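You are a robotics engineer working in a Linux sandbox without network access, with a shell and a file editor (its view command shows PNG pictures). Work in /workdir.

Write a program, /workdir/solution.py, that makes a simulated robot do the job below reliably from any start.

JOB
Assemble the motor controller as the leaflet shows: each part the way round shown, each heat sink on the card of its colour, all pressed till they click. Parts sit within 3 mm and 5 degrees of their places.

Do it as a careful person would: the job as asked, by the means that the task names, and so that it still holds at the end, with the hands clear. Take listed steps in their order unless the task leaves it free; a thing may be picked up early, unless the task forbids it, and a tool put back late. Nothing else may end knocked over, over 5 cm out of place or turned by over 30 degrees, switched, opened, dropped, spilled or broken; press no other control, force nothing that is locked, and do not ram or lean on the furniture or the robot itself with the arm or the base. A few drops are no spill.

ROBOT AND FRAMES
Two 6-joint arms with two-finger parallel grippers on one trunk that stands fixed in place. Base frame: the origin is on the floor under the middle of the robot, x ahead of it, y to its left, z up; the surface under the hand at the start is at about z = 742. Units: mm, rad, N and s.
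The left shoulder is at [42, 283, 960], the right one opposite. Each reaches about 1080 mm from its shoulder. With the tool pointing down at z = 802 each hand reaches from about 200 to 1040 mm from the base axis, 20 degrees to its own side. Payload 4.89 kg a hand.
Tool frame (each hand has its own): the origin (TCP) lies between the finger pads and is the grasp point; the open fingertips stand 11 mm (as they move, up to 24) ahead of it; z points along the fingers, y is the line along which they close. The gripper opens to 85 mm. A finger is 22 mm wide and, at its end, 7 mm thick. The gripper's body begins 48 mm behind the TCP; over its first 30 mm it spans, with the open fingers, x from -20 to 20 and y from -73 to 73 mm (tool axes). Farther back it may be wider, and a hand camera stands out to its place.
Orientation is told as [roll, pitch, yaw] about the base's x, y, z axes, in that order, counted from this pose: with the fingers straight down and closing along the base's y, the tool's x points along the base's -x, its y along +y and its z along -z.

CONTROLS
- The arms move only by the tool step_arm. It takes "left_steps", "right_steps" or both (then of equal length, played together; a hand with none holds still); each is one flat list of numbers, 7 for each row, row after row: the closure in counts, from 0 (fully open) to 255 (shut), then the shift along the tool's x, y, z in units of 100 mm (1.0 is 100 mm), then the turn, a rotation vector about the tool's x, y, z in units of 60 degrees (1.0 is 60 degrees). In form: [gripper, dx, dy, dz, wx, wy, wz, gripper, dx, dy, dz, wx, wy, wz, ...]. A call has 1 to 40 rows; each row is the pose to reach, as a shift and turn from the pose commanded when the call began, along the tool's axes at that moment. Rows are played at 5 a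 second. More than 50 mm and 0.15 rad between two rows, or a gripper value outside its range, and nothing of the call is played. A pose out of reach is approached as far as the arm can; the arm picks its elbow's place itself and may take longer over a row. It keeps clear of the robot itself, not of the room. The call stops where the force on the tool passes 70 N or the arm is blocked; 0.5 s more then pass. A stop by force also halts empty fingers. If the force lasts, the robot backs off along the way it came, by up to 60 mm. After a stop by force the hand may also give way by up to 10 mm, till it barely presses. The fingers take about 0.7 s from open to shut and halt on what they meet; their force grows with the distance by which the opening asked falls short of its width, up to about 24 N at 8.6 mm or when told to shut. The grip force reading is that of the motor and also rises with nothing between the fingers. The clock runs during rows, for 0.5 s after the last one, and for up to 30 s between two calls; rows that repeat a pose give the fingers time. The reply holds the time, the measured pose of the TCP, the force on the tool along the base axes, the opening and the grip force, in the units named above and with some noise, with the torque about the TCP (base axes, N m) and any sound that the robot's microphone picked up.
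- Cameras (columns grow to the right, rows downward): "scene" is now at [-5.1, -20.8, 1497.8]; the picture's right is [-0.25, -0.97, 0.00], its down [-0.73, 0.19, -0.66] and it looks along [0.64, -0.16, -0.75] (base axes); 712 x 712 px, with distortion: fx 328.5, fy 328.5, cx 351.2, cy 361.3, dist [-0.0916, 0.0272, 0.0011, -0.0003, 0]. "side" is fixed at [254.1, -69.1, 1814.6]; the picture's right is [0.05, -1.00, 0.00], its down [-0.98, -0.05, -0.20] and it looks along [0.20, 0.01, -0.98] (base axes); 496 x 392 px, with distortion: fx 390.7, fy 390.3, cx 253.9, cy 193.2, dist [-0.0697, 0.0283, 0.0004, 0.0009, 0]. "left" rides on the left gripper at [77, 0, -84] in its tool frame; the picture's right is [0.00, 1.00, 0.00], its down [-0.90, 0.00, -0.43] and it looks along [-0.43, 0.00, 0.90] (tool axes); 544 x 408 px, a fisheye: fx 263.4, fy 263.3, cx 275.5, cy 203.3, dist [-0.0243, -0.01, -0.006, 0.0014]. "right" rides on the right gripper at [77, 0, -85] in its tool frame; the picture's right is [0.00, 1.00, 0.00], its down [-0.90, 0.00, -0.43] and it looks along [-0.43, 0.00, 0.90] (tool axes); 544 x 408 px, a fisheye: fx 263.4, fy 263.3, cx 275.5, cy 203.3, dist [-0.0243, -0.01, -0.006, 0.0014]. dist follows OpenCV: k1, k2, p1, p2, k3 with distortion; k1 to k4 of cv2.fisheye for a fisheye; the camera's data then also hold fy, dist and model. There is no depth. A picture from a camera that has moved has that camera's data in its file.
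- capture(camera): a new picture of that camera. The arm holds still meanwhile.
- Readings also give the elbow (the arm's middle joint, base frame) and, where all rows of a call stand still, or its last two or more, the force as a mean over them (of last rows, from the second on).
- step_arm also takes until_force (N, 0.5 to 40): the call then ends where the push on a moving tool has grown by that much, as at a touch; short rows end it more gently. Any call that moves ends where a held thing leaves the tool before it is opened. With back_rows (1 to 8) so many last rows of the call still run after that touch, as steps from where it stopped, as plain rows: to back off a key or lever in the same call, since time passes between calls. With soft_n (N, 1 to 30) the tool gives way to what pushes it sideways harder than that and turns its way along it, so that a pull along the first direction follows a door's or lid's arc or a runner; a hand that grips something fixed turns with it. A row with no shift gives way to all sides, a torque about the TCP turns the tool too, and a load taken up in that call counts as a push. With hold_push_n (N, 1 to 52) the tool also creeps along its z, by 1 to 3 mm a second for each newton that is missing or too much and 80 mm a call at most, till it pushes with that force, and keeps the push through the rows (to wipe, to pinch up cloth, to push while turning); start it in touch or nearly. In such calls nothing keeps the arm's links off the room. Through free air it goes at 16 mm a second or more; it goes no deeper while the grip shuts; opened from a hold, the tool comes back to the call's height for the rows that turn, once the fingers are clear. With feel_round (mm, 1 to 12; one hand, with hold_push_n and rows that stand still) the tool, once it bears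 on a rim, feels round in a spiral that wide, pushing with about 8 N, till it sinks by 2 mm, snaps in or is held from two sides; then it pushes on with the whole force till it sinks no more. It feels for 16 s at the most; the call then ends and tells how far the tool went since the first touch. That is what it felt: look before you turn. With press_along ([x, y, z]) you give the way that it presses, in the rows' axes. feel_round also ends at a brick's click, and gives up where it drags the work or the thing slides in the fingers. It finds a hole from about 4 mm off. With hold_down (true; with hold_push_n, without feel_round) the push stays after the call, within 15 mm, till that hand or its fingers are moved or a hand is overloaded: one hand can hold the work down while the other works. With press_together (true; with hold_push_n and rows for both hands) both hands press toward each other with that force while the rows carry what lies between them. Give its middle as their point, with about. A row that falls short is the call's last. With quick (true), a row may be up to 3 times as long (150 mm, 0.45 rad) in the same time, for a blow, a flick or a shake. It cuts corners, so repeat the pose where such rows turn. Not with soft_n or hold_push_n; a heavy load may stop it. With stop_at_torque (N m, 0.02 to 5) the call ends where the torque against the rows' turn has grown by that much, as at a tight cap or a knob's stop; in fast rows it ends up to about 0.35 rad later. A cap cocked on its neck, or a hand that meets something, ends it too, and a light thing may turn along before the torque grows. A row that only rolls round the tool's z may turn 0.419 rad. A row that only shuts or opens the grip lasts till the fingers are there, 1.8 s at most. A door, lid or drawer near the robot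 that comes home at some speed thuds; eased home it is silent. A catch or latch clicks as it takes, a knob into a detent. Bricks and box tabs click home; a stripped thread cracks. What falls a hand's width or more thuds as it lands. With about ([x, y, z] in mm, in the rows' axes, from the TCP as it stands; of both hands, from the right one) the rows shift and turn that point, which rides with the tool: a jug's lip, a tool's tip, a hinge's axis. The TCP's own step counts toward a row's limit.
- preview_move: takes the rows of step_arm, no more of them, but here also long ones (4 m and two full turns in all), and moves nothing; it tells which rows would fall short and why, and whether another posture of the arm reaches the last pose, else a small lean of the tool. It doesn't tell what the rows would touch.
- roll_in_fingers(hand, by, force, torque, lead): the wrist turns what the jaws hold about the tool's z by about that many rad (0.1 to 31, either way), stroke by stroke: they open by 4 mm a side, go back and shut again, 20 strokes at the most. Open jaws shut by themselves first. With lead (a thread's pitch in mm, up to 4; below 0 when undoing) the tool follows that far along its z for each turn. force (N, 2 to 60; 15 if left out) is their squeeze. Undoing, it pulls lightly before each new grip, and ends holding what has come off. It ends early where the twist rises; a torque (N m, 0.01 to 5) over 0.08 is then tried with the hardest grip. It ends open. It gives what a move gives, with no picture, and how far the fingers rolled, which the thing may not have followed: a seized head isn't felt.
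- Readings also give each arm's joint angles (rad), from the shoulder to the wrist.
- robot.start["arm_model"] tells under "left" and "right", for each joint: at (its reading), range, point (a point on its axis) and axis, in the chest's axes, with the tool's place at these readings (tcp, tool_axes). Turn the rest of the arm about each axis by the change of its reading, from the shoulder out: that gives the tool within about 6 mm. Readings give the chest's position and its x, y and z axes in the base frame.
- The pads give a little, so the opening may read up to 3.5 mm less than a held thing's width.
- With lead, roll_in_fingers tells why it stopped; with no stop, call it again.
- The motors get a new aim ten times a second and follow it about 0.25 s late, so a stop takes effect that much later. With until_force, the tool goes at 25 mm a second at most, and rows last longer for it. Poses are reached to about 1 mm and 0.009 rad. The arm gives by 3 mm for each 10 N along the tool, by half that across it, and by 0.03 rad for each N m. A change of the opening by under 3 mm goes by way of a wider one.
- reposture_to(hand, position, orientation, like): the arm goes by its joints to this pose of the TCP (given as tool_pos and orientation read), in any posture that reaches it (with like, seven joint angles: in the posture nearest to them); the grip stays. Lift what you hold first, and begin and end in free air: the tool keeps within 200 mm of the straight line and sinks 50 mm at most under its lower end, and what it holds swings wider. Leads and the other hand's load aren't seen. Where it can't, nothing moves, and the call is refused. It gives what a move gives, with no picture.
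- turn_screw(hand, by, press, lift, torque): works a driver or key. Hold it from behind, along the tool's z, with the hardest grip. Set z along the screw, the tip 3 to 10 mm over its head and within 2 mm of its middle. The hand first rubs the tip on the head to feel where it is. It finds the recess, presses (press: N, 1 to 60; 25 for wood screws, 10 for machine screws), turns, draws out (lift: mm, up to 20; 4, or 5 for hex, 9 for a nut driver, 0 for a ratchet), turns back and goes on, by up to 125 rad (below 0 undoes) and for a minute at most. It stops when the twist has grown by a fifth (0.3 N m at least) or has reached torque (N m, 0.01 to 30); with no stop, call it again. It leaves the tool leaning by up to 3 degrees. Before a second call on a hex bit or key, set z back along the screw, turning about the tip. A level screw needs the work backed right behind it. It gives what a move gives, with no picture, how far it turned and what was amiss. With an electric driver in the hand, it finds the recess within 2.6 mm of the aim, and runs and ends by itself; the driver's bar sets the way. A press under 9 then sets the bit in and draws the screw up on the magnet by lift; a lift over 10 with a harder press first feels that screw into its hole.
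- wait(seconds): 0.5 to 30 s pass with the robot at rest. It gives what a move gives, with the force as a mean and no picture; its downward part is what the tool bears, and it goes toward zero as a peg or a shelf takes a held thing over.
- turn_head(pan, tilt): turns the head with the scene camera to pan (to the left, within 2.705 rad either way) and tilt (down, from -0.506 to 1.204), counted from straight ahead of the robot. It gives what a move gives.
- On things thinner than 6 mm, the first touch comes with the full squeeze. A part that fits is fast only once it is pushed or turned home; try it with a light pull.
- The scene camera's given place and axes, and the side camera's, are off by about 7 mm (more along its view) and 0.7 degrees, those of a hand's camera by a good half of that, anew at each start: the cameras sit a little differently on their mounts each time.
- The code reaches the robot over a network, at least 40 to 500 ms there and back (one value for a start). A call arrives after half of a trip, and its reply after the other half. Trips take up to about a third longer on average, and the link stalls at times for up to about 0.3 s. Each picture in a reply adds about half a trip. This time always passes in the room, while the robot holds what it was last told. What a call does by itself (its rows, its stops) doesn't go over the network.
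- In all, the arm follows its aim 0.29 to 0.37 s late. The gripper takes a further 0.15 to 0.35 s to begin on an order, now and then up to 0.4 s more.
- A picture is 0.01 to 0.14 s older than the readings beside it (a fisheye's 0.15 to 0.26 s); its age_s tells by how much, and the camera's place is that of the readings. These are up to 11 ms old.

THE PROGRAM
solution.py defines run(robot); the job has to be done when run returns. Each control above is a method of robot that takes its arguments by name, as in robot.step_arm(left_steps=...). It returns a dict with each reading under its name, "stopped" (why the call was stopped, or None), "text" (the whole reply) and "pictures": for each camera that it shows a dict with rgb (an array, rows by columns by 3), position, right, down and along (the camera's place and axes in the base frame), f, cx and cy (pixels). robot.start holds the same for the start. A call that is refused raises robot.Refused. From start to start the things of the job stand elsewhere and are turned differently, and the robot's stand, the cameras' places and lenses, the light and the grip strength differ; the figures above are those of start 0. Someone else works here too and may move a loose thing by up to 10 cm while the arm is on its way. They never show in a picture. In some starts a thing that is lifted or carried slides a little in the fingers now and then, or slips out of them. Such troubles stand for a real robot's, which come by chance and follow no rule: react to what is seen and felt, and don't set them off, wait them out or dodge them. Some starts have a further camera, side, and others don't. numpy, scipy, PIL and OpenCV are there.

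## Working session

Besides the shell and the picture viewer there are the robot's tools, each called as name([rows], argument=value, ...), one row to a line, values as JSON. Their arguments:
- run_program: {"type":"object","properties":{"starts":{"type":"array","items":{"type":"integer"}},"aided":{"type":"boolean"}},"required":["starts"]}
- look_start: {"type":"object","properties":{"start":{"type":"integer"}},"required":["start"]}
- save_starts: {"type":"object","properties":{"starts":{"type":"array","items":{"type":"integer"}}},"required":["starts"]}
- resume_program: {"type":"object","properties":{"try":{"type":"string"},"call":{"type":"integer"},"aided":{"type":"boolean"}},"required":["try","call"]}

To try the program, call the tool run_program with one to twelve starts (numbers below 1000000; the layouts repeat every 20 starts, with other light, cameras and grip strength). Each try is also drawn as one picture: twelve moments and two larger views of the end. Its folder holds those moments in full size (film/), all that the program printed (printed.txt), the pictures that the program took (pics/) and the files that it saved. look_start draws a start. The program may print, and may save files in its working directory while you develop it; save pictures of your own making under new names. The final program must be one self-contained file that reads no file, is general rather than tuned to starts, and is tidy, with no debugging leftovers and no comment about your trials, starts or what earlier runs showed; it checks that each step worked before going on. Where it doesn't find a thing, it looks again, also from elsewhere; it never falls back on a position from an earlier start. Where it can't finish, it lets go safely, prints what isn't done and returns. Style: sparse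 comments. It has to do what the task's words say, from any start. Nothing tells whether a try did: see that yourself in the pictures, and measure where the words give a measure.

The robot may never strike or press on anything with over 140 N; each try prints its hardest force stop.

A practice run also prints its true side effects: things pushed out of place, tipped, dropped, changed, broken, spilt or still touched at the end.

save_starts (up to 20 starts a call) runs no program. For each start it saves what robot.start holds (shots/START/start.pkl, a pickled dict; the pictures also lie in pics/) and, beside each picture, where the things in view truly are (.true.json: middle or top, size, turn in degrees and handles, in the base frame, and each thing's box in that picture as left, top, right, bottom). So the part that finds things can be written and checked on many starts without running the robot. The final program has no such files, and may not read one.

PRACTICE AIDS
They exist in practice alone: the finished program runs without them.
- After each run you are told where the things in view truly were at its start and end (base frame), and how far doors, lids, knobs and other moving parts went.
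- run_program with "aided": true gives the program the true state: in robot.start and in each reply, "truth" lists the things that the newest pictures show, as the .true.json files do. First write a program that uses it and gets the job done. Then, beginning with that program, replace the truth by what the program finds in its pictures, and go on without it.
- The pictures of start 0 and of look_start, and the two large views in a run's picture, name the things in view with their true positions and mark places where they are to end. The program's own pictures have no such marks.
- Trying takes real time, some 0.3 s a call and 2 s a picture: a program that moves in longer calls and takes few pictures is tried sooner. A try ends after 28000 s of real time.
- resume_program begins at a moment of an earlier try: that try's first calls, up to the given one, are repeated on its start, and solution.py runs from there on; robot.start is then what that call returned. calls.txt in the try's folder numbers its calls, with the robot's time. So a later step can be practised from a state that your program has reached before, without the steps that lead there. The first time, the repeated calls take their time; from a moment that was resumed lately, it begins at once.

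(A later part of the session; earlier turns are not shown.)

```bash
cd /workdir; cat src/c_see.py src/d_arm.py
```

```text
FAMILIES = (("table",), ("dark", "steel"), ("red",), ("orange", "yellow"), ("green", "teal"), ("blue",), ("purple",))


def chroma(rgb):
    rgb = np.log(np.maximum(rgb, 0) + 10)
    return np.stack([rgb[..., 0] - rgb[..., 1], rgb[..., 2] - rgb[..., 1]], -1)


def family(rgb):
    """Sort colours into FAMILIES by their hue."""
    index, paints = zip(*((i, PAINT[name]) for i, names in enumerate(FAMILIES[2:], 2) for name in names))
    tint = chroma(rgb)
    found = np.take(index, (tint @ unit(chroma(COLOURS[list(paints)])).T).argmax(-1))
    found[np.linalg.norm(tint - 0.4 * chroma(COLOURS[0]), axis=-1) < 0.27] = 1
    return found * ((np.linalg.norm(tint - chroma(COLOURS[0]), axis=-1) > 0.115) | (rgb[..., 1] < 65))


def balance(picture):
    """Scale the colours so that the table has its usual one."""
    rgb = picture.rgb[::4, ::4].reshape(-1, 3)
    rgb = rgb[(rgb.min(1) > 45) & (rgb.max(1) < 250)]
    hue = np.log(rgb[:, [0, 2]] / rgb[:, 1:2])
    middle = np.log(COLOURS[0, [0, 2]] / COLOURS[0, 1])
    for width in (0.2, 0.12, 0.07):
        near = np.linalg.norm(hue - middle, axis=1) < width
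        if near.sum() < 200:
            return picture
        middle = np.median(hue[near], 0)
    green = np.clip(np.percentile(rgb[near, 1], 60), 120, 215)
    picture.rgb = picture.rgb * (COLOURS[0] / (green * np.exp([middle[0], 0, middle[1]]))).astype(np.float32)
    return picture


class Patch:
    """A square view of a picture, aimed at a point, in which shapes can be tried against the bare table."""

    def __init__(self, picture, middle, radius, reach, cells=26):
        self.eye, self.middle = picture.eye, np.array(middle, float)
        sight = unit(self.middle - self.eye)
        right = unit(np.cross(picture.pose[:3, 1], sight))
        pixel = np.linalg.norm(self.middle - self.eye) / picture.focal[0]
        self.cell = max(0.9 * pixel, radius / cells)
        self.pad = int(reach / self.cell) + 1
        n = int((radius + 5) / self.cell) + 2 + self.pad
        steps = np.arange(-n, n + 1) * self.cell
        self.points = self.middle + steps[:, None, None] * np.cross(sight, right) + steps[None, :, None] * right
        self.inner = np.s_[self.pad:-self.pad, self.pad:-self.pad]
        self.seen, self.plain = picture.sees(self.points), picture.sees(self.points, True)
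        rgb = picture.sample(picture.project(self.points))
        self.bare = self.plain & (family(rgb) == 0)
        self.ground = np.median(rgb[self.bare], 0) if self.bare.sum() > 30 else COLOURS[0]
        self.blur = np.hypot(0.9 * pixel / self.cell, 0.8)
        self.deshadow = np.eye(3) - 0.6 * np.outer(unit(self.ground), unit(self.ground))
        self.gap = self.filtered((rgb - self.ground) * self.seen[..., None], 0.8)

    def filtered(self, image, blur):
        return cv2.GaussianBlur(np.float32(image @ self.deshadow), (0, 0), blur)

    def draw(self, shape, pose, points):
        """How the shape should differ from the table, how light and glare would change that, and its mask."""
        back = inv(pose)
        _, piece, axis = shape.cast(apply(back, self.eye), (points - self.eye).reshape(-1, 3) @ back[:3, :3].T)
        inside = (piece >= 0)[:, None]
        colour = shape.shade(piece, axis, pose, 0)
        level = inside * np.abs(pose[2, axis])[:, None] * np.ones(3)
        layers = colour - inside * self.ground, 0.3 * colour, 50 * level
        return [self.filtered(layer.reshape(points.shape), self.blur) for layer in layers], inside.reshape(points.shape[:2])

    @staticmethod
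    def explained(match, gram):
        """The squared difference that the layers explain, given their products with the picture and each other."""
        rest = match[..., 1:] - gram[0, 1:]
        stiff = gram[1:, 1:] + 0.01 * gram[0, 0] * np.eye(2)
        x = np.clip(rest @ np.linalg.inv(stiff + 1e-3), (-1.3, -0.1), (1.6, 3))
        return 2 * match[..., 0] - gram[0, 0] + (2 * x * rest - (x @ stiff) * x).sum(-1)

    def slide(self, shape, pose, crisp=False):
        """The shape's best score over all level shifts, and the shifted pose; crisp leaves out soft shadows."""
        gap, *layers = self.gap, *self.draw(shape, pose, self.points[self.inner])[0]
        if crisp:
            gap, *layers = (image - cv2.GaussianBlur(image, (0, 0), 3) for image in (gap, *layers))
        flat, gap = np.reshape(layers, (3, -1)), gap * self.plain[..., None]
        score = self.explained(np.stack([cv2.matchTemplate(gap, t, cv2.TM_CCORR) for t in layers], -1), flat @ flat.T)
        row, column = np.unravel_index(score.argmax(), score.shape)
        half = (len(self.points) - len(score)) // 2
        ray = self.points[row + half, column + half] - self.eye
        moved = self.eye + ray * (self.middle[2] - self.eye[2]) / ray[2] - self.middle
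        return score.max() * self.cell ** 2, shift(*moved) @ pose

    def judge(self, shape, pose):
        """The shape's score, how well it accounts for all that is in and round it, and the share of it seen."""
        layers, inside = self.draw(shape, pose, self.points)
        away = cv2.distanceTransform(np.uint8(~inside), cv2.DIST_L2, 3)
        near = (away < 2 + 3 / self.cell) & self.plain
        ring = near & (away > 2)
        used = (near | (inside & self.seen)) & ~(ring & self.bare)
        flat, gap = np.array([t[used].ravel() for t in layers]), self.gap[used].ravel()
        score = self.explained(flat @ gap, flat @ flat.T)
        fit = score / (gap @ gap + 1) - 0.4 * max(0.85 - self.bare[ring].sum() / (ring.sum() + 1), 0)
        return score * self.cell ** 2, fit, self.seen[inside].sum() / (inside.sum() + 1)


class Sighting:
    """A part as one picture shows it."""

    def __init__(self, kind, pose, picture, patch, edges=0.5):
        self.kind, self.pose, self.eye, self.patch, self.edges = kind, pose, picture.eye, patch, edges
        self.middle = apply(pose, kind.shape.centre)
        self.score, self.fit, self.share = patch.judge(kind.shape, pose)
        self.distance = np.linalg.norm(self.middle - picture.eye)

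    @property
    def lies_as_usual(self):
        return self.pose[2, :3] @ self.kind.rests[0][2, :3] > 0.95

    @property
    def certain(self):
        """Whether it was seen well enough to be gripped; round things of the same colour fail by their edges."""
        plain = self.kind.paint in ("dark", "steel", "orange", "yellow")
        return self.distance < 235 and self.fit > 0.6 and self.edges > (0.45 if plain else 0.25)

    def overlaps(self, other):
        return np.linalg.norm(self.middle - other.middle) < 0.55 * (self.kind.shape.radius + other.kind.shape.radius)

    def sharpened(self, picture):
        """The same part, fitted to the picture's edges; it may also be half a turn round."""
        shape, trials = self.kind.shape, []
        for turn in (0,) if 180 in self.kind.turns and self.pose[2, 2] > 0.99 else (0, 180):
            pose = shift(*self.middle) @ spin("z", turn) @ shift(*-self.middle) @ self.pose
            sigma = (2, 2, 0.1, 0.003, 0.003, 0.1)
            pose, edges = refine([picture], shape, pose, sigma, reaches=(3, 2, 1.5), ground=self.patch.ground)
            trials.append(Sighting(self.kind, pose, picture, self.patch, edges))
        return max(trials, key=lambda s: s.score)

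    def seen_again(self, picture, reach):
        patch = Patch(picture, self.middle, self.kind.shape.radius, reach)
        return Sighting(self.kind, patch.slide(self.kind.shape, self.pose)[1], picture, patch)


def on_level(picture, point, z):
    ray = point - picture.eye
    return picture.eye + ray * (z - picture.eye[2]) / ray[2]


def try_rest(picture, kind, rest, near, floor, step=15):
    """Search turns and shifts of a part that lies in one way near a point."""
    shape = kind.shape
    middle = on_level(picture, near, floor + apply(rest, shape.centre)[2])
    patch = Patch(picture, middle, shape.radius, 8 + 0.4 * shape.radius)
    span = 360 // len(kind.turns) if abs(rest[2, 2]) > 0.99 else 360
    crisp = kind.paint == "dark" and np.linalg.norm(middle - picture.eye) < 260

    def at(yaw):
        return (*patch.slide(shape, shift(middle[0], middle[1], floor) @ spin("z", yaw) @ rest, crisp), yaw)

    trials = sorted((at(yaw) for yaw in range(0, span, step)), key=lambda t: -t[0])
    trials += [at(t[2] + d * step / 3) for t in trials[:2] for d in (-1, 1)]
    return Sighting(kind, max(trials, key=lambda t: t[0])[1], picture, patch)


def level_grid(low, high, z, cell):
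    x, y = np.meshgrid(np.arange(low[0], high[0], cell), np.arange(low[1], high[1], cell), indexing="ij")
    return np.stack([x, y, np.full_like(x, z)], -1)


def spot_board(picture, table):
    """The board's rough pose in a picture, or None."""
    grid = level_grid((100, -900), (1200, 900), table + BOARD_HEIGHT, 6.0)
    green = (family(picture.sample(picture.project(grid))) == family(COLOURS)[PAINT["board"]]) & picture.sees(grid)
    heat = cv2.blur(np.float32(green), (25, 25))
    if heat.max() < 0.3:
        return None
    middle = grid.reshape(-1, 3)[heat.argmax()]
    patch = Patch(picture, middle, BOARD.radius, 70, 40)
    trials = [(*patch.slide(BOARD, shift(*middle) @ spin("z", yaw)), yaw) for yaw in range(0, 360, 10)]
    _, pose, yaw = max(trials, key=lambda t: t[0])
    patch = Patch(picture, pose[:3, 3], BOARD.radius, 20, 60)
    trials = [patch.slide(BOARD, shift(*pose[:3, 3]) @ spin("z", yaw + d)) for d in np.arange(-7.5, 8, 1.5)]
    pose = max(trials, key=lambda t: t[0])[1]
    return pose if patch.judge(BOARD, pose)[1] > 0.5 else None


def spot_blobs(picture, grid):
    """Coloured spots amid bare table: a point of the level grid, the kinds it could be, and if it stands alone."""
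    rgb = picture.sample(picture.project(grid))
    colour, sight = family(rgb), grid - picture.eye
    seen = picture.sees(grid, True) & (np.linalg.norm(sight[..., :2], axis=2) < 1.25 * -sight[..., 2])
    bare, known = (cv2.blur(np.float32(mask), (41, 41)) for mask in (seen & (colour == 0), seen))
    masks = [((colour == 1) & (rgb[..., 1] < 90), ("dark",)), *((colour == i, FAMILIES[i]) for i in range(1, len(FAMILIES)))]
    for mask, paints in masks:
        heat = cv2.GaussianBlur(np.float32(seen & mask), (0, 0), 2.7) * (bare > 0.45 * known)
        _, labels, stats, _ = cv2.connectedComponentsWithStats(np.uint8(heat > 0.25))
        peaks = (heat > 0.3) & (heat == cv2.dilate(heat, np.ones((15, 15), np.uint8)))
        for near, label in zip(grid[peaks], labels[peaks]):
            yield near, [kind for kind in KINDS.values() if kind.paint in paints], stats[label, 2:4].max() < 36


def calibrate(pictures, board, mount, board_sigma):
    """Fit the board's pose and the camera's place on the hand to pictures of the board; also gives the fit's quality."""
    def placed(x):
        for picture in pictures:
            picture.pose = picture.tool @ mount @ twist(x[6:])
        return board @ twist(x[:6])

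    def misfit(x):
        pose = placed(x)
        return np.concatenate([edge_gaps(p, pose, e) for p, e in zip(pictures, edges)]), weight

    x, sigma = np.zeros(12), np.array([*board_sigma, 5, 5, 5, 0.01, 0.01, 0.01])
    edges = []
    for picture in pictures:
        patch = Patch(picture, board[:3, 3], BOARD.radius, 25, 60)
        own = max((patch.slide(BOARD, board @ spin("z", d)) for d in (-2, 0, 2)), key=lambda t: t[0])[1]
        own = refine([picture], BOARD, own, (5, 5, 8, 0.02, 0.02, 0.03), reaches=(6, 5, 4, 3, 2), ground=COLOURS[0])[0]
        edges.append(find_edges(picture, BOARD, own, 2, COLOURS[0]))
    weight = 0.3 * np.concatenate([e[3] for e in edges])
    for scale in (20, 5, 2):
        x = solve(misfit, x, sigma, scale, 2)
    for reach in (3, 2, 1.5):
        pose = placed(x)
        edges = [find_edges(p, BOARD, pose, reach, COLOURS[0]) for p in pictures]
        weight = 0.3 * np.concatenate([e[3] for e in edges])
        x = solve(misfit, x, sigma, 0.4 * reach, 3)
    quality = weight @ (np.abs(misfit(x)[0]) < 0.6) / (weight.sum() + 1)
    return placed(x), mount @ twist(x[6:]), quality


CAMERA_MOUNT = shift(77, 0, -85) @ spin("y", -25.5) @ spin("z", 90)
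OPEN = 85.1


class Trouble(Exception):
    """A step did not go as planned; the caller looks again and tries anew."""


class Arm:
    """One arm: its readings, the pose last commanded, its kinematics and its camera."""

    def __init__(self, robot, side, sounds):
        self.robot, self.side, self.sounds = robot, side, sounds
        self.read(robot.start)
        self.aim, self.opening = self.pose, self.width
        self.mount, self.calibrated, self.parked, self.girth = CAMERA_MOUNT, False, False, 52
        self.first_view = robot.start["pictures"][side], self.pose, self.width
        model = robot.start["arm_model"][side]
        joint, across = np.array(model["point"], float), np.array(model["axis"][1], float)
        self.base = joint[0] + robot.start["chest position"]
        self.offset = (joint - joint[0]) @ across
        flat = joint - self.offset[:, None] * across
        self.upper, self.fore = np.linalg.norm(flat[3] - flat[1]), np.linalg.norm(flat[4] - flat[3])
        self.link = abs((joint[6] - joint[5]) @ np.array(model["axis"][5], float))
        self.hand = abs((np.array(model["tcp"]) - joint[5]) @ np.array(model["axis"][6], float))
        self.roll_limit = np.degrees(model["range"][6][1])

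    def read(self, reply):
        turn = Rotation.from_euler("xyz", reply[self.side + "_orientation"]).as_matrix()
        self.pose = frame(turn @ TOOL_DOWN, reply[self.side + "_tool_pos"])
        self.width = reply[self.side + "_width"]
        self.stopped = reply.get("stopped")
        self.sounds.append(str(reply.get("heard", "")))

    def posture(self, poses):
        """For tool poses: the room left to the arm's limits, its yaw free of wraps, and points along its links."""
        z, x = poses[:, :3, 2], poses[:, :3, 0]
        wrist = poses[:, :3, 3] - self.hand * z
        rel = wrist - self.base
        radius = np.hypot(rel[:, 0], rel[:, 1])
        pan = np.arctan2(rel[:, 1], rel[:, 0]) - np.arcsin(np.clip(self.offset[5] / radius, -1, 1))
        ahead = np.stack([np.cos(pan), np.sin(pan), 0 * pan], 1)
        across = np.cross(UP, ahead)
        link = unit(np.cross(z, across))
        inner = wrist - self.link * link
        outer = inner - (self.offset[5] - self.offset[4]) * across
        far, high = ((outer - self.base) * ahead).sum(1), outer[:, 2] - self.base[2]
        span = np.hypot(far, high)
        bend = np.clip((self.upper ** 2 + span ** 2 - self.fore ** 2) / (2 * self.upper * span), -1, 1)
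        rise = np.arctan2(high, far) + np.arccos(bend)
        elbow = self.base + self.upper * (np.cos(rise)[:, None] * ahead + np.sin(rise)[:, None] * UP)
        roll = np.degrees(np.arctan2((np.cross(x, link) * z).sum(1), -(x * link).sum(1)))
        room = np.min([self.upper + self.fore - 15 - span, span - 170, far - 60, 3 * (self.roll_limit - 5 - np.abs(roll)),
                       600 * (0.9 - np.abs((z * across).sum(1)))], 0)
        cap = outer - np.sign(self.offset[5]) * 20 * across
        links = [wrist + 100 * z, wrist + 50 * z, wrist, wrist - 20 * z, inner, inner - 20 * link, cap,
                 *(outer + t * (elbow - outer) for t in (0, 0.15, 0.3, 0.5, 0.75, 1))]
        return room, np.degrees(pan) - roll, np.stack(links, 1)

    def path(self, start, end, step=45.0):
        """Poses from start to end; the hand rolls the way that its last joint allows."""
        ends = []
        for pose, near in zip((start, end), self.posture(np.array([start, end]))[1]):
            lean = Rotation.align_vectors([pose[:3, 2]], [-UP])[0]
            yaw = heading(frame(lean.inv().as_matrix() @ pose[:3, :3] @ TOOL_DOWN))
            ends.append(np.concatenate([pose[:3, 3], lean.as_rotvec(), [np.radians(near + wrap(yaw - near))]]))
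        change = ends[1] - ends[0]
        turn = np.hypot(np.linalg.norm(change[3:6]), change[6]) * (1.2 if np.abs(change[3:6]).max() > 0.1 else 1)
        n = int(max(np.linalg.norm(change[:3]) / step, turn / 0.143)) + 1
        rows = ends[0] + change * np.arange(1, n + 1)[:, None] / n
        return [twist(row) @ spin("z", np.degrees(row[6])) @ frame(TOOL_DOWN) for row in rows]

    def play(self, poses, opening=None, **options):
        """Play poses as rows, in as many calls as it takes; gives False if the arm was stopped."""
        self.opening, self.parked = self.opening if opening is None else opening, False
        closure, rows = float(np.clip(3 * (OPEN - self.opening), 0, 255)), []
        for pose in poses[:40]:
            step = inv(self.aim) @ pose
            rows += [closure, *map(float, step[:3, 3] / 100), *map(float, rotvec(step) / np.radians(60))]
        try:
            self.read(self.robot.step_arm(**{self.side + "_steps": rows}, **options))
        except self.robot.Refused as why:
            raise Trouble(f"move refused: {why}")
        drifted = np.linalg.norm(self.pose[:3, 3] - pose[:3, 3]) > 4
        self.aim = self.pose if self.stopped or drifted or "hold_push_n" in options else pose
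        if len(poses) > 40 and not self.stopped:
            return self.play(self.path(self.aim, poses[40]) + poses[41:], **options)
        return not self.stopped

    def move(self, *stops, opening=None, settle=2, step=45.0, **options):
        poses = [self.aim]
        for stop in stops:
            poses += self.path(poses[-1], stop, step)
        return self.play(poses[1:] + poses[-1:] * settle, opening, **options)

    def go(self, *stops, **options):
        """Move through free air; a blocked arm backs off and keeps a wider berth from then on."""
        start = self.aim
        if not self.move(*stops, **options):
            trouble = Trouble(f"stopped on the way: {self.stopped}")
            if "blocked" in self.stopped:
                self.girth += 6
                self.move(*self.path(self.aim, start)[:2])
            raise trouble

    def reach(self, pose):
        """Go to a pose close by, and take out what the readings show to be left of the way."""
        for _ in range(3):
            self.aim = self.pose
            self.go(pose)
            if np.abs(self.pose[:3, 3] - pose[:3, 3]).max() < 0.55 and angle(inv(self.pose) @ pose) < 0.6:
                break

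    @property
    def holds(self):
        return self.opening == 0 and self.width > 1

    def grip(self, opening):
        self.play([self.aim] * 3, opening)

    def view(self, data, pose, width):
        picture = Picture(data, pose @ self.mount)
        picture.tool, picture.blinds = pose, [(gripper_shape(width), pose)]
        return picture

    def picture(self):
        reply = self.robot.capture(camera=self.side)
        self.sounds.append(str(reply.get("heard", "")))
        return balance(self.view(reply["pictures"][self.side], self.pose, self.width))
```

```bash
cd /workdir; cat src/e_bench.py src/e_stray.py src/f_plan.py
```

```text
class Bench:
    """What is known of the table: the board, the parts and where it is bare."""

    def __init__(self, board):
        self.board, self.loose, self.fitted, self.upset = board, [], [], set()
        self.corner = np.round(board[:2, 3]) - (460, 520)
        self.cells = level_grid(self.corner + 0.5, self.corner + (960, 1200), 0, 2.0)
        self.bare = np.zeros(self.cells.shape[:2], bool)
        self.searched = np.zeros_like(self.bare)

    @property
    def table(self):
        return self.board[2, 3] - BOARD_HEIGHT

    def around(self, point, radius):
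        return np.linalg.norm(self.cells[..., :2] - point[:2], axis=2) < radius

    def assembly(self, near=np.zeros(3), radius=np.inf):
        """The board with what is fitted to it, as far as it lies near a point of its frame."""
        pieces = BOARD.pieces[1:] + [(np.add(p[0], foot), *p[1:]) for kind, foot in self.fitted for p in kind.shape.pieces]
        return Shape(BOARD.pieces[:1] + [p for p in pieces if np.linalg.norm(np.subtract(p[0], near)[:2]) < radius], 2.0)

    def things(self, without=None):
        return [(BOARD, self.board), (BASE, self.board), *((kind.shape, self.board @ shift(*foot)) for kind, foot in self.fitted),
                *((part.kind.shape, part.pose) for part in self.loose if part is not without)]

    def needs(self, kind):
        return sum(name == kind.name for name, _ in STEPS) - sum(other is kind for other, _ in self.fitted)

    def on_plate(self, points, margin):
        return (np.abs(apply(inv(self.board), points)[..., :2]) < BASE.high[:2] + margin).all(-1)

    def mark_bare(self, picture):
        """Note where a picture shows the bare table; gives the cells that it shows at all."""
        picture.backdrops = [(BASE, self.board)] + [(kind.block, self.board @ shift(*foot)) for kind, foot in self.fitted]
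        floor = self.cells + self.table * UP
        sight = floor - picture.eye
        seen = np.linalg.norm(sight[..., :2], axis=2) < 1.8 * -sight[..., 2]
        seen[seen] = picture.sees(floor[seen], True)
        bare = seen & (family(picture.sample(picture.project(floor))) == 0)
        self.bare |= cv2.morphologyEx(np.uint8(bare), cv2.MORPH_OPEN, np.ones((3, 3), np.uint8)) > 0
        return seen

    def take_in(self, picture, focus=None):
        """Learn from a picture which parts lie on the table; near focus, look afresh."""
        seen, floor = self.mark_bare(picture), self.cells + self.table * UP
        self.searched |= cv2.erode(np.uint8(self.shows_well(picture, floor, False)), np.ones((17, 17), np.uint8)) > 0

        def in_focus(point):
            return focus is not None and np.linalg.norm((point - focus)[:2]) < 40

        before, self.loose, weak, found, tried = [old for old in self.loose if self.needs(old.kind)], [], [], [], []
        for old in before:
            if in_focus(old.middle):
                found.append(old.seen_again(picture, 3))
            elif not self.shows_well(picture, old.middle + 0.7 * (old.kind.block.corners - old.kind.shape.centre)).all():
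                self.loose.append(old)
            elif (new := old.seen_again(picture, 1)).fit > 0 and (new.distance > 0.8 * old.distance or new.fit > 0.7):
                (self.loose if old.fit > 0.72 else weak).append(old)
        for near, kinds, alone in spot_blobs(picture, floor + 10 * UP):
            if any(np.linalg.norm((old.middle - near)[:2]) < 0.8 * old.kind.shape.radius for old in self.loose):
                continue
            for kind in filter(self.needs, kinds):
                repeat = any(other is kind and np.linalg.norm(near - place) < 6 for other, place in tried)
                if not repeat and (alone or in_focus(near) or kind in self.upset):
                    tried.append((kind, near))
                    rests = kind.rests if kind in self.upset else kind.rests[:1]
                    found += [try_rest(picture, kind, rest, near, self.table) for rest in rests]
        found = [s.sharpened(picture) if s.distance < 240 else s for s in found if s.fit > 0.5 and s.share > 0.75]
        for new in sorted(found + weak, key=lambda s: -s.score * (0.5 + s.edges) * (1 if s.lies_as_usual else 0.93)):
            leans = self.on_plate(apply(new.pose, new.kind.shape.corners), -1.5).any()
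            if new.fit > 0.5 and not leans and not any(new.overlaps(old) for old in self.loose):
                self.loose.append(new)
        for old in before:
            if old.fit > 0.65 and not any(old.overlaps(new) for new in self.loose):
                self.searched &= ~self.around(old.middle, 130) | seen

    @staticmethod
    def shows_well(picture, points, against_table=True):
        sight = points - picture.eye
        good = (np.linalg.norm(sight[..., :2], axis=-1) < 1.1 * -sight[..., 2]) & (np.linalg.norm(sight, axis=-1) < 380)
        good[good] = picture.sees(points[good], against_table)
        return good

    def take_away(self, part):
        self.loose = [other for other in self.loose if other is not part]
        self.bare |= self.around(part.middle, part.kind.shape.radius + 4)

    def heights(self, without):
        """The height over the table of whatever may stand on each square millimetre."""
        def fill(image, points, value, rim=0):
            hull = cv2.convexHull(np.int32((points[:, 1::-1] - self.corner[::-1]) * 16))
            cv2.fillConvexPoly(image, hull, float(value), shift=4)
            if rim:
                cv2.polylines(image, [hull], True, float(value), 2 * rim, shift=4)

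        free = cv2.resize(np.uint8(self.bare), None, fx=2, fy=2, interpolation=cv2.INTER_NEAREST)
        fill(free, apply(self.board, BASE.corners), 1, 12)
        for part in [part for part in self.loose if part.fit > 0.6] + [without] * bool(without):
            corners = apply(part.pose, part.kind.shape.corners)
            sight = corners - part.eye
            fill(free, np.vstack([corners, part.eye + sight * (self.table - part.eye[2]) / sight[:, 2:]]), 1, 5)
        free = cv2.morphologyEx(free, cv2.MORPH_CLOSE, np.ones((7, 7), np.uint8))
        _, labels, stats, _ = cv2.connectedComponentsWithStats(cv2.morphologyEx(free, cv2.MORPH_OPEN, np.ones((9, 9), np.uint8)))
        free = labels == 1 + stats[1:, cv2.CC_STAT_AREA].argmax()

        # What is not known to be bare may rise away from the robot as the leaflet does; walls stand round the table.
        index = np.arange(len(free))[:, None]
        last_free = np.maximum.accumulate(np.where(free, index, -1), 0)
        next_free = np.minimum.accumulate(np.where(free, index, 2000)[::-1], 0)[::-1]
        heights = np.minimum(5 + 1.75 * (index - last_free), (next_free - last_free) ** 2 / 70).clip(30, 330)
        heights = np.float32(15 * np.ceil(heights / 15))
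        heights[free | (last_free < 0)] = 0
        back, side = np.flatnonzero(free.sum(1) > 25)[-1], np.flatnonzero(free.sum(0) > 25)[0]
        heights[:, :side + 12] = np.minimum(heights[:, :side + 12], 45)
        heights[back + 12:], heights[:, :max(side - 26, 0)] = 2000, 2000

        blocks = [block for shape, pose in self.things(without) for block in apply(pose, shape.corners).reshape(-1, 8, 3)]
        known = np.zeros_like(heights)
        for block in sorted(blocks, key=lambda b: b[:, 2].max()):
            fill(known, block, np.ceil(block[:, 2].max() - self.table - 0.4))
        return np.maximum(heights, known)


class Room:
    """For any point over the table, its level distance to the nearest thing that reaches as high."""

    def __init__(self, bench, without=None):
        heights = bench.heights(without)
        self.corner, self.table, self.levels = bench.corner, bench.table, np.unique(heights)
        self.gaps = np.stack([cv2.convertScaleAbs(cv2.distanceTransform(np.uint8(heights < level), cv2.DIST_L2, 5), alpha=2)
                              for level in self.levels])

    def gap(self, points, radii=0):
        level = np.searchsorted(self.levels[:-1], points[..., 2] - radii - self.table - 0.5)
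        cell = np.clip(points[..., :2] - self.corner + 0.5, 0, np.array(self.gaps.shape[1:]) - 1).astype(int)
        return self.gaps[level, cell[..., 0], cell[..., 1]] / 2 - 0.5 - radii

    def clearance(self, arm, poses, width, play=0.0, load=np.zeros((0, 3))):
        """The room round arm, gripper and load at each tool pose; below zero if they touch or it is out of reach."""
        reach, _, links = arm.posture(poses)
        room = np.minimum(self.gap(links, arm.girth).min(1), reach)
        points, radii = gripper_points(width, play)
        points, radii = np.float32(np.vstack([points, load])), np.float32(np.append(radii, np.zeros(len(load))))
        for some in (np.s_[::16], np.s_[:]):
            for ok in np.array_split(np.flatnonzero(room > 0), 1 + len(poses) // 1000):
                turn, place = np.float32(poses[ok, :3, :3]), np.float32(poses[ok, None, :3, 3])
                room[ok] = np.minimum(room[ok], self.gap(points[some] @ turn.mT + place, radii[some]).min(1))
        return room


def colour_cost(rgb, colour, light, glare, mean=None):
    """How unlikely each colour is for a paint, given the mean and spread of the light on it and of the glare."""
    mean = light[0] * colour + glare[0] if mean is None else mean
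    spread = light[1] ** 2 * np.outer(colour, colour) + glare[1] ** 2 + 36 * np.eye(3)
    off = np.float32(rgb - mean)
    return 3 * np.log1p((off @ np.float32(np.linalg.inv(spread)) * off).sum(-1) / 3) + 0.5 * np.linalg.slogdet(spread)[1]


def paint_cost(rgb, paint, facing_up):
    colour = COLOURS[paint]
    if not facing_up:
        return colour_cost(rgb, colour, (0.45, 0.18), (5, 16))
    return colour_cost(rgb, colour, *((0.8, 0.25), (25, 40)) if np.ptp(colour) > 20 else ((1, 0.3), (12, 30)))


def surface_cost(rgb, paint, there, cost, span):
    """The same for a wide surface, whose colour is taken from the likely pixels round about."""
    weight = np.float32(there / (1 + (cost - cost.min()) ** 2 / 4) + 1e-6)
    mean, total = (cv2.blur(image, (span, span)) for image in (rgb * weight[..., None], weight))
    return colour_cost(rgb, COLOURS[paint], (0, 0.17), (0, 12), mean / total[..., None])


class Evidence:
    """For each ray of a picture, how much better a kind's paints explain it than what is known to be there."""

    def __init__(self, picture, bench, kind, middle, radius, cell):
        self.eye, self.cell, self.kind, picture.backdrops = picture.eye, cell, kind, []
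        self.grid = level_grid(middle[:2] - radius, middle[:2] + radius, middle[2], cell)
        rgb, rays = picture.sample(picture.project(self.grid)), (self.grid - self.eye).reshape(-1, 3)
        depth, look = np.full(len(rays), np.inf), np.ones(len(rays), int)
        for shape, pose in bench.things():
            back = inv(pose)
            if shape.radius + 1.5 * radius > np.linalg.norm(apply(pose, shape.centre) - middle):
                far, piece, axis = shape.cast(apply(back, self.eye), rays @ back[:3, :3].T)
                look = np.where(far < depth, 2 * shape.paint[piece] + (np.abs(pose[2, axis]) > 0.5), look)
                depth = np.minimum(depth, far)
        look = look.reshape(rgb.shape[:2])
        self.seen, known = picture.sees(self.grid), colour_cost(rgb, COLOURS[PAINT["pink"]], (0.85, 0.2), (5, 12))
        for value in np.unique(look):
            cost, there = paint_cost(rgb, value // 2, value % 2), (look == value) & self.seen
            if value in (2 * PAINT["table"] + 1, 2 * PAINT["board"] + 1):
                cost = surface_cost(rgb, value // 2, there, cost, int(50 / cell))
                cost = np.minimum(surface_cost(rgb, value // 2, there, cost, int(50 / cell)), cost + 1.5)
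            near = cv2.dilate(np.uint8(there), np.ones((3, 3), np.uint8), iterations=int(1.5 / cell + 0.5)) > 0
            known[near] = np.minimum(known, cost + 0.5 * ~there)[near]
        self.gains = np.zeros((len(PAINTS), 2, *look.shape), np.float32)
        for paint in np.unique(kind.shape.paint):
            for up in (0, 1):
                self.gains[paint, up] = np.where(self.seen, np.tanh((known - paint_cost(rgb, paint, up) - 0.7) / 2), 0)

    def cells(self, sight):
        corner = self.grid[0, 0] - self.eye
        cells = (sight[..., :2] * (corner[2] / sight[..., 2:]) - corner[:2]) / self.cell + 0.5
        return tuple(np.moveaxis(cells.clip(0, np.array(self.seen.shape) - 1).astype(int), -1, 0))

    def weigh(self, turns, middles):
        """For each way the part might lie, the evidence summed over the area that it would cover."""
        points, normals, paints = self.kind.skin
        sight = np.float32(points @ turns.mT + (middles - self.eye)[:, None])
        normals = np.float32(normals @ turns.mT)
        area = np.maximum(-(normals * unit(middles - self.eye)[:, None]).sum(2), 0)
        gains = self.gains[(paints, (normals[..., 2] > 0.5) * 1, *self.cells(sight))]
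        return np.stack([(area * gains).sum(1), area.sum(1)])

    def heat(self, points):
        """How strongly something of the kind's size and colours shows at each point."""
        paints = self.kind.skin[2]
        gain = self.gains[np.bincount(paints, minlength=len(PAINTS)) > 0.2 * len(paints)].max((0, 1)).clip(0)
        return cv2.GaussianBlur(gain, (0, 0), 0.3 * self.kind.shape.radius / self.cell)[self.cells(points - self.eye)]


class Stray:
    """A part that lies anyhow, on the board or leaning on something; fit is the share of it that the views bear out."""

    def __init__(self, views, near):
        self.kind, self.eye = views[0].kind, views[0].eye
        self.pose, self.fit = fit_anyhow(views, near)
        self.middle = apply(self.pose, self.kind.shape.centre)


def fit_anyhow(views, near):
    rng = np.random.default_rng(0)

    def weigh(turns, middles):
        return sum(view.weigh(turns, middles) for view in views)

    def scatter(turns, middles, count, size):
        turn = Rotation.from_rotvec(rng.normal(0, 0.1 * size, (count * len(turns), 3))).as_matrix()
        return turn @ np.tile(turns, (count, 1, 1)), np.tile(middles, (count, 1)) + rng.normal(0, size, (len(turn), 3))

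    turns = Rotation.random(200, rng).as_matrix()
    middles = near + rng.normal(0, 4, (len(turns), 3))
    scores = weigh(turns, middles)[0]
    for size in np.geomspace(3.5, 0.3, 24):
        new = scatter(turns, middles, 1200 // len(turns), size)
        turns, middles, scores = (np.concatenate([a, b]).reshape(-1, len(scores), *a.shape[1:])
                                  for a, b in zip((turns, middles, scores), (*new, weigh(*new)[0])))
        keep = np.argsort(-scores.max(0))[:int(0.85 * scores.shape[1]) + 1]
        best = scores.argmax(0)[keep], keep
        turns, middles, scores = turns[best], middles[best], scores[best]
    score, area = weigh(turns[:1], middles[:1])[:, 0]
    return frame(turns[0], middles[0]) @ shift(*-views[0].kind.shape.centre), score / area


PLAY = 1.8
CLOSINGS = spin("z", 90), np.eye(4), spin("x", 90)


def raised(poses, by):
    return shift(0, 0, by) @ poses


class Grips:
    """The ways to hold a part across one of its axes: their width, tool poses in its frame and their merit.

    With a tilt the grip is a rough one, round the whole part, which turns by `square` as the pads shut on it.
    """

    def __init__(self, kind, axis, tilt=None):
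        self.rough, fine = tilt is not None, kind.rests[0][2, 2] < 0.9
        low, high = (kind.shape.low, kind.shape.high) if self.rough else (kind.hold_low, kind.hold_high)
        centred, askew = shift(*(low + high) / 2) @ CLOSINGS[axis], spin("xz", tilt or (0, 0))
        half = np.abs((high - low) / 2 @ centred[:3, :3])
        self.width = 2 * half @ np.abs(askew[:3, 1]) + 2 * self.rough
        self.square = centred @ inv(askew) @ inv(centred)
        tip = fingertip(self.width)
        across = (-0.2, 0, 0.2) if kind.round else np.linspace(-1, 1, 15)
        face = np.array([(a * half[0], 0, b * half[2]) for a in across for b in np.linspace(-1, 1, 9)])
        leans = np.arange(-180, 180, 15 if self.rough else 5 if fine else 7.5)
        turns = [spin("z", flip) @ spin("y", lean) @ frame(TOOL_DOWN) for flip in (0, 180) for lean in leans]
        offsets = (0,) if kind.round else range(-12, 13, 3) if self.rough else range(-10, 11) if fine else range(-6, 7, 3)
        poses = np.array(turns)[:, None] @ np.array([shift(x, 0, depth - tip) for x in offsets for depth in range(-3, 13)])
        cover, merit = np.zeros((2, *poses.shape[:2]))
        for i, some in enumerate(poses):
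            local = (face - some[:, None, :3, 3]) @ some[:, :3, :3]
            beyond = np.stack([np.abs(local[..., 0]) - 6, local[..., 2] - tip + 5])
            inside = 5 - np.linalg.norm(beyond.clip(0), axis=0) - beyond.max(0).clip(None, 0)
            touch = np.clip(inside / 1.5 if fine else (inside - 1.2) / 3.3, 0, 1)
            cover[i] = touch.mean(1)
            merit[i] = -np.abs(touch @ face[:, 0]) / (touch.sum(1) + 1e-6) / 12
            merit[i] -= 0.01 * np.abs(local[..., 0].mean(1)) + 0.005 * (tip - local[..., 2].mean(1))
        merit += np.sqrt(cover / cover.max())
        keep = merit > (0.2 if fine else 0.1 if self.rough else 0.4)
        self.poses = centred @ askew @ poses[keep]
        self.merit = merit[keep] - 0.6 * (self.width > 44.5) - angle(askew) / 60 - 0.4 * (axis not in kind.axes)


grips_on = functools.lru_cache(40)(Grips)


class Plan:
    """One arm takes a part with the tool at pick and brings the part to goal: its seat if direct, else the table."""

    def __init__(self, score, arm, grips, pick, goal, direct):
        self.score, self.arm, self.grips, self.pick, self.goal, self.direct = score, arm, grips, pick, goal, direct
        self.width = grips.width

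    @property
    def looks(self):
        """Tool poses near the pick from which the camera sees the part."""
        return raised(self.pick, 25) @ shift(0, 0, -50), raised(self.pick, 50) @ shift(0, 0, -10)


class Planner:
    """Weighs the grips on one part: where it lies, in its seat, and where it could be set down between."""

    def __init__(self, bench, part, arms):
        self.bench, self.part, self.kind, self.arms = bench, part, part.kind, arms
        self.room = Room(bench, part)
        self.ways = [(arm, grips_on(self.kind, axis)) for arm in arms for axis in self.kind.axes]

    def ease(self, arm, poses, width, so_far, seated=False):
        """How easy each tool pose is; minus infinity if it will not do."""
        lean = np.degrees(np.arccos(np.clip(-poses[:, 2, 2], -1, 1)))
        score = np.full(len(poses), -np.inf)
        ok = np.flatnonzero((lean < (48 if seated else 72)) & np.isfinite(so_far))
        room = self.room.clearance(arm, raised(poses[ok], 0.5 * seated), width, PLAY)
        ok, room = ok[room >= 1], room[room >= 1]
        spare = self.room.clearance(arm, raised(poses[ok], -2), width, PLAY) >= 1
        score[ok] = 0.1 * np.minimum(room, 4) + 0.2 * spare - (1.2 if seated else 0.5) * (lean[ok] / 60) ** 2 - lean[ok] / 300
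        return score

    def taking(self, arm, grips, pose, wanted):
        """For each grip its best tool pose on a part that lies at pose, and the score of that."""
        picks = np.array([pose @ spin("z", turn) @ grips.poses for turn in (self.kind.turns if self.kind.round else (0,))])
        scores = np.array([self.ease(arm, poses, grips.width, wanted) for poses in picks])
        scores += 0.03 * picks[:, :, :3, 0] @ arm.aim[:3, 0]
        best = scores.argmax(0), np.arange(len(grips.poses))
        bother = 0.15 * arm.parked + 0.25 * (arm is not self.arms[0]) + 0.2 * (not arm.calibrated)
        return picks[best], scores[best] + grips.merit - bother

    def direct(self, pose, seats, seatings):
        plans = []
        for (arm, grips), seating in zip(self.ways, seatings):
            picks, scores = self.taking(arm, grips, pose, seating.max(0))
            scores = scores + seating + 0.02 * np.array([((seat @ grips.poses) * picks)[:, :3, 0].sum(1) for seat in seats])
            seat, i = np.unravel_index(scores.argmax(), scores.shape)
            goal = seats[seat] @ grips.poses[i] @ inv(picks[i]) @ pose
            plans.append(Plan(scores[seat, i], arm, grips, picks[i], goal, True))
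        return max(plans, key=lambda plan: plan.score)

    def clear_spots(self, count):
        """Open places on the table within reach of both arms."""
        cells = self.bench.cells[::5, ::5] + (self.bench.table + 2) * UP
        inland = 2 * cv2.distanceTransform(np.uint8(self.bench.bare), cv2.DIST_L2, 3)[::5, ::5]
        worth = np.minimum(self.room.gap(cells), 80) - 0.1 * np.linalg.norm(cells[..., :2] - (500, -50), axis=2)
        worth[inland < self.kind.shape.radius + 20] = -np.inf
        for _ in range(count):
            spot = cells.reshape(-1, 3)[worth.argmax()]
            worth[np.linalg.norm(cells - spot, axis=2) < 90] = -np.inf
            yield shift(spot[0], spot[1], self.bench.table)

    def by_table(self, ways, goals):
        """The best way to set the part down at one of the goals, each with its worth; or None."""
        takings = [(arm, grips, *self.taking(arm, grips, self.part.pose, grips.merit)) for arm, grips in ways]
        takings = sorted(takings, key=lambda taking: -taking[3].max())[:4]
        best, enough = None, -np.inf
        for worth, goal in sorted(goals, key=lambda pair: -pair[0]):
            for arm, grips, picks, scores in takings if worth > enough else ():
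                there = goal @ grips.square @ inv(self.part.pose) @ picks
                scores = scores + self.ease(arm, raised(there, 3 * grips.rough), grips.width, scores) + worth
                if scores.max() > (best.score if best else -np.inf):
                    best, enough = Plan(scores.max(), arm, grips, picks[scores.argmax()], goal, False), worth - 0.3
        return best

    def clear_away(self):
        """A rough grip from any side that brings the part to an open place, or None."""
        tilts = [(a, b) for a in (0, -18, 18) for b in (0, -18, 18)]
        axes = (1, 2) if self.kind.round else (0, 1, 2)
        level = [axis for axis in axes if abs(self.part.pose[2, axis]) < 0.85 or self.kind.round and axis == 1]
        ways = [(arm, grips_on(self.kind, axis, tilt)) for arm in self.arms for axis in level for tilt in tilts]
        rests = [rest @ spin("z", turn) for rest in self.kind.rests for turn in self.kind.turns]
        rests = sorted(rests, key=lambda rest: -rest[2, :3] @ self.part.pose[2, :3])[:3]
        return self.by_table(ways, [(rest[2, :3] @ self.part.pose[2, :3], spot @ spin("z", yaw) @ rest)
                                    for spot in self.clear_spots(2) for yaw in range(0, 360, 45) for rest in rests])

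    def choose(self, foot, reluctance):
        """The best plan to fit the part, or else to set it down so that it is easier to fit; or None."""
        seats = [self.bench.board @ shift(*foot) @ spin("z", turn) for turn in self.kind.turns]
        seatings = [np.array([self.ease(arm, seat @ grips.poses, grips.width, grips.merit, True) for seat in seats])
                    for arm, grips in self.ways]
        plan, usual, now = self.direct(self.part.pose, seats, seatings), self.kind.rests[0], self.part.pose[2, 2]
        if plan.score >= (0.5 if usual[2, 2] < 0.9 else 1.5) - reluctance:
            return plan
        rests = [rest for rest in self.kind.rests if rest is usual or rest[2, 2] > now + 0.5]
        goals = [spot @ spin("z", yaw) @ rest for spot in self.clear_spots(3) for yaw in range(0, 360, 45) for rest in rests]
        goals = [(max(self.direct(goal, seats, seatings).score, goal[2, 2] - 4 if goal[2, 2] > now + 0.5 else -np.inf), goal)
                 for goal in goals]
        better = self.by_table(self.ways, [pair for pair in goals if pair[0] > plan.score + reluctance])
        return better or (plan if np.isfinite(plan.score) else self.clear_away())
```

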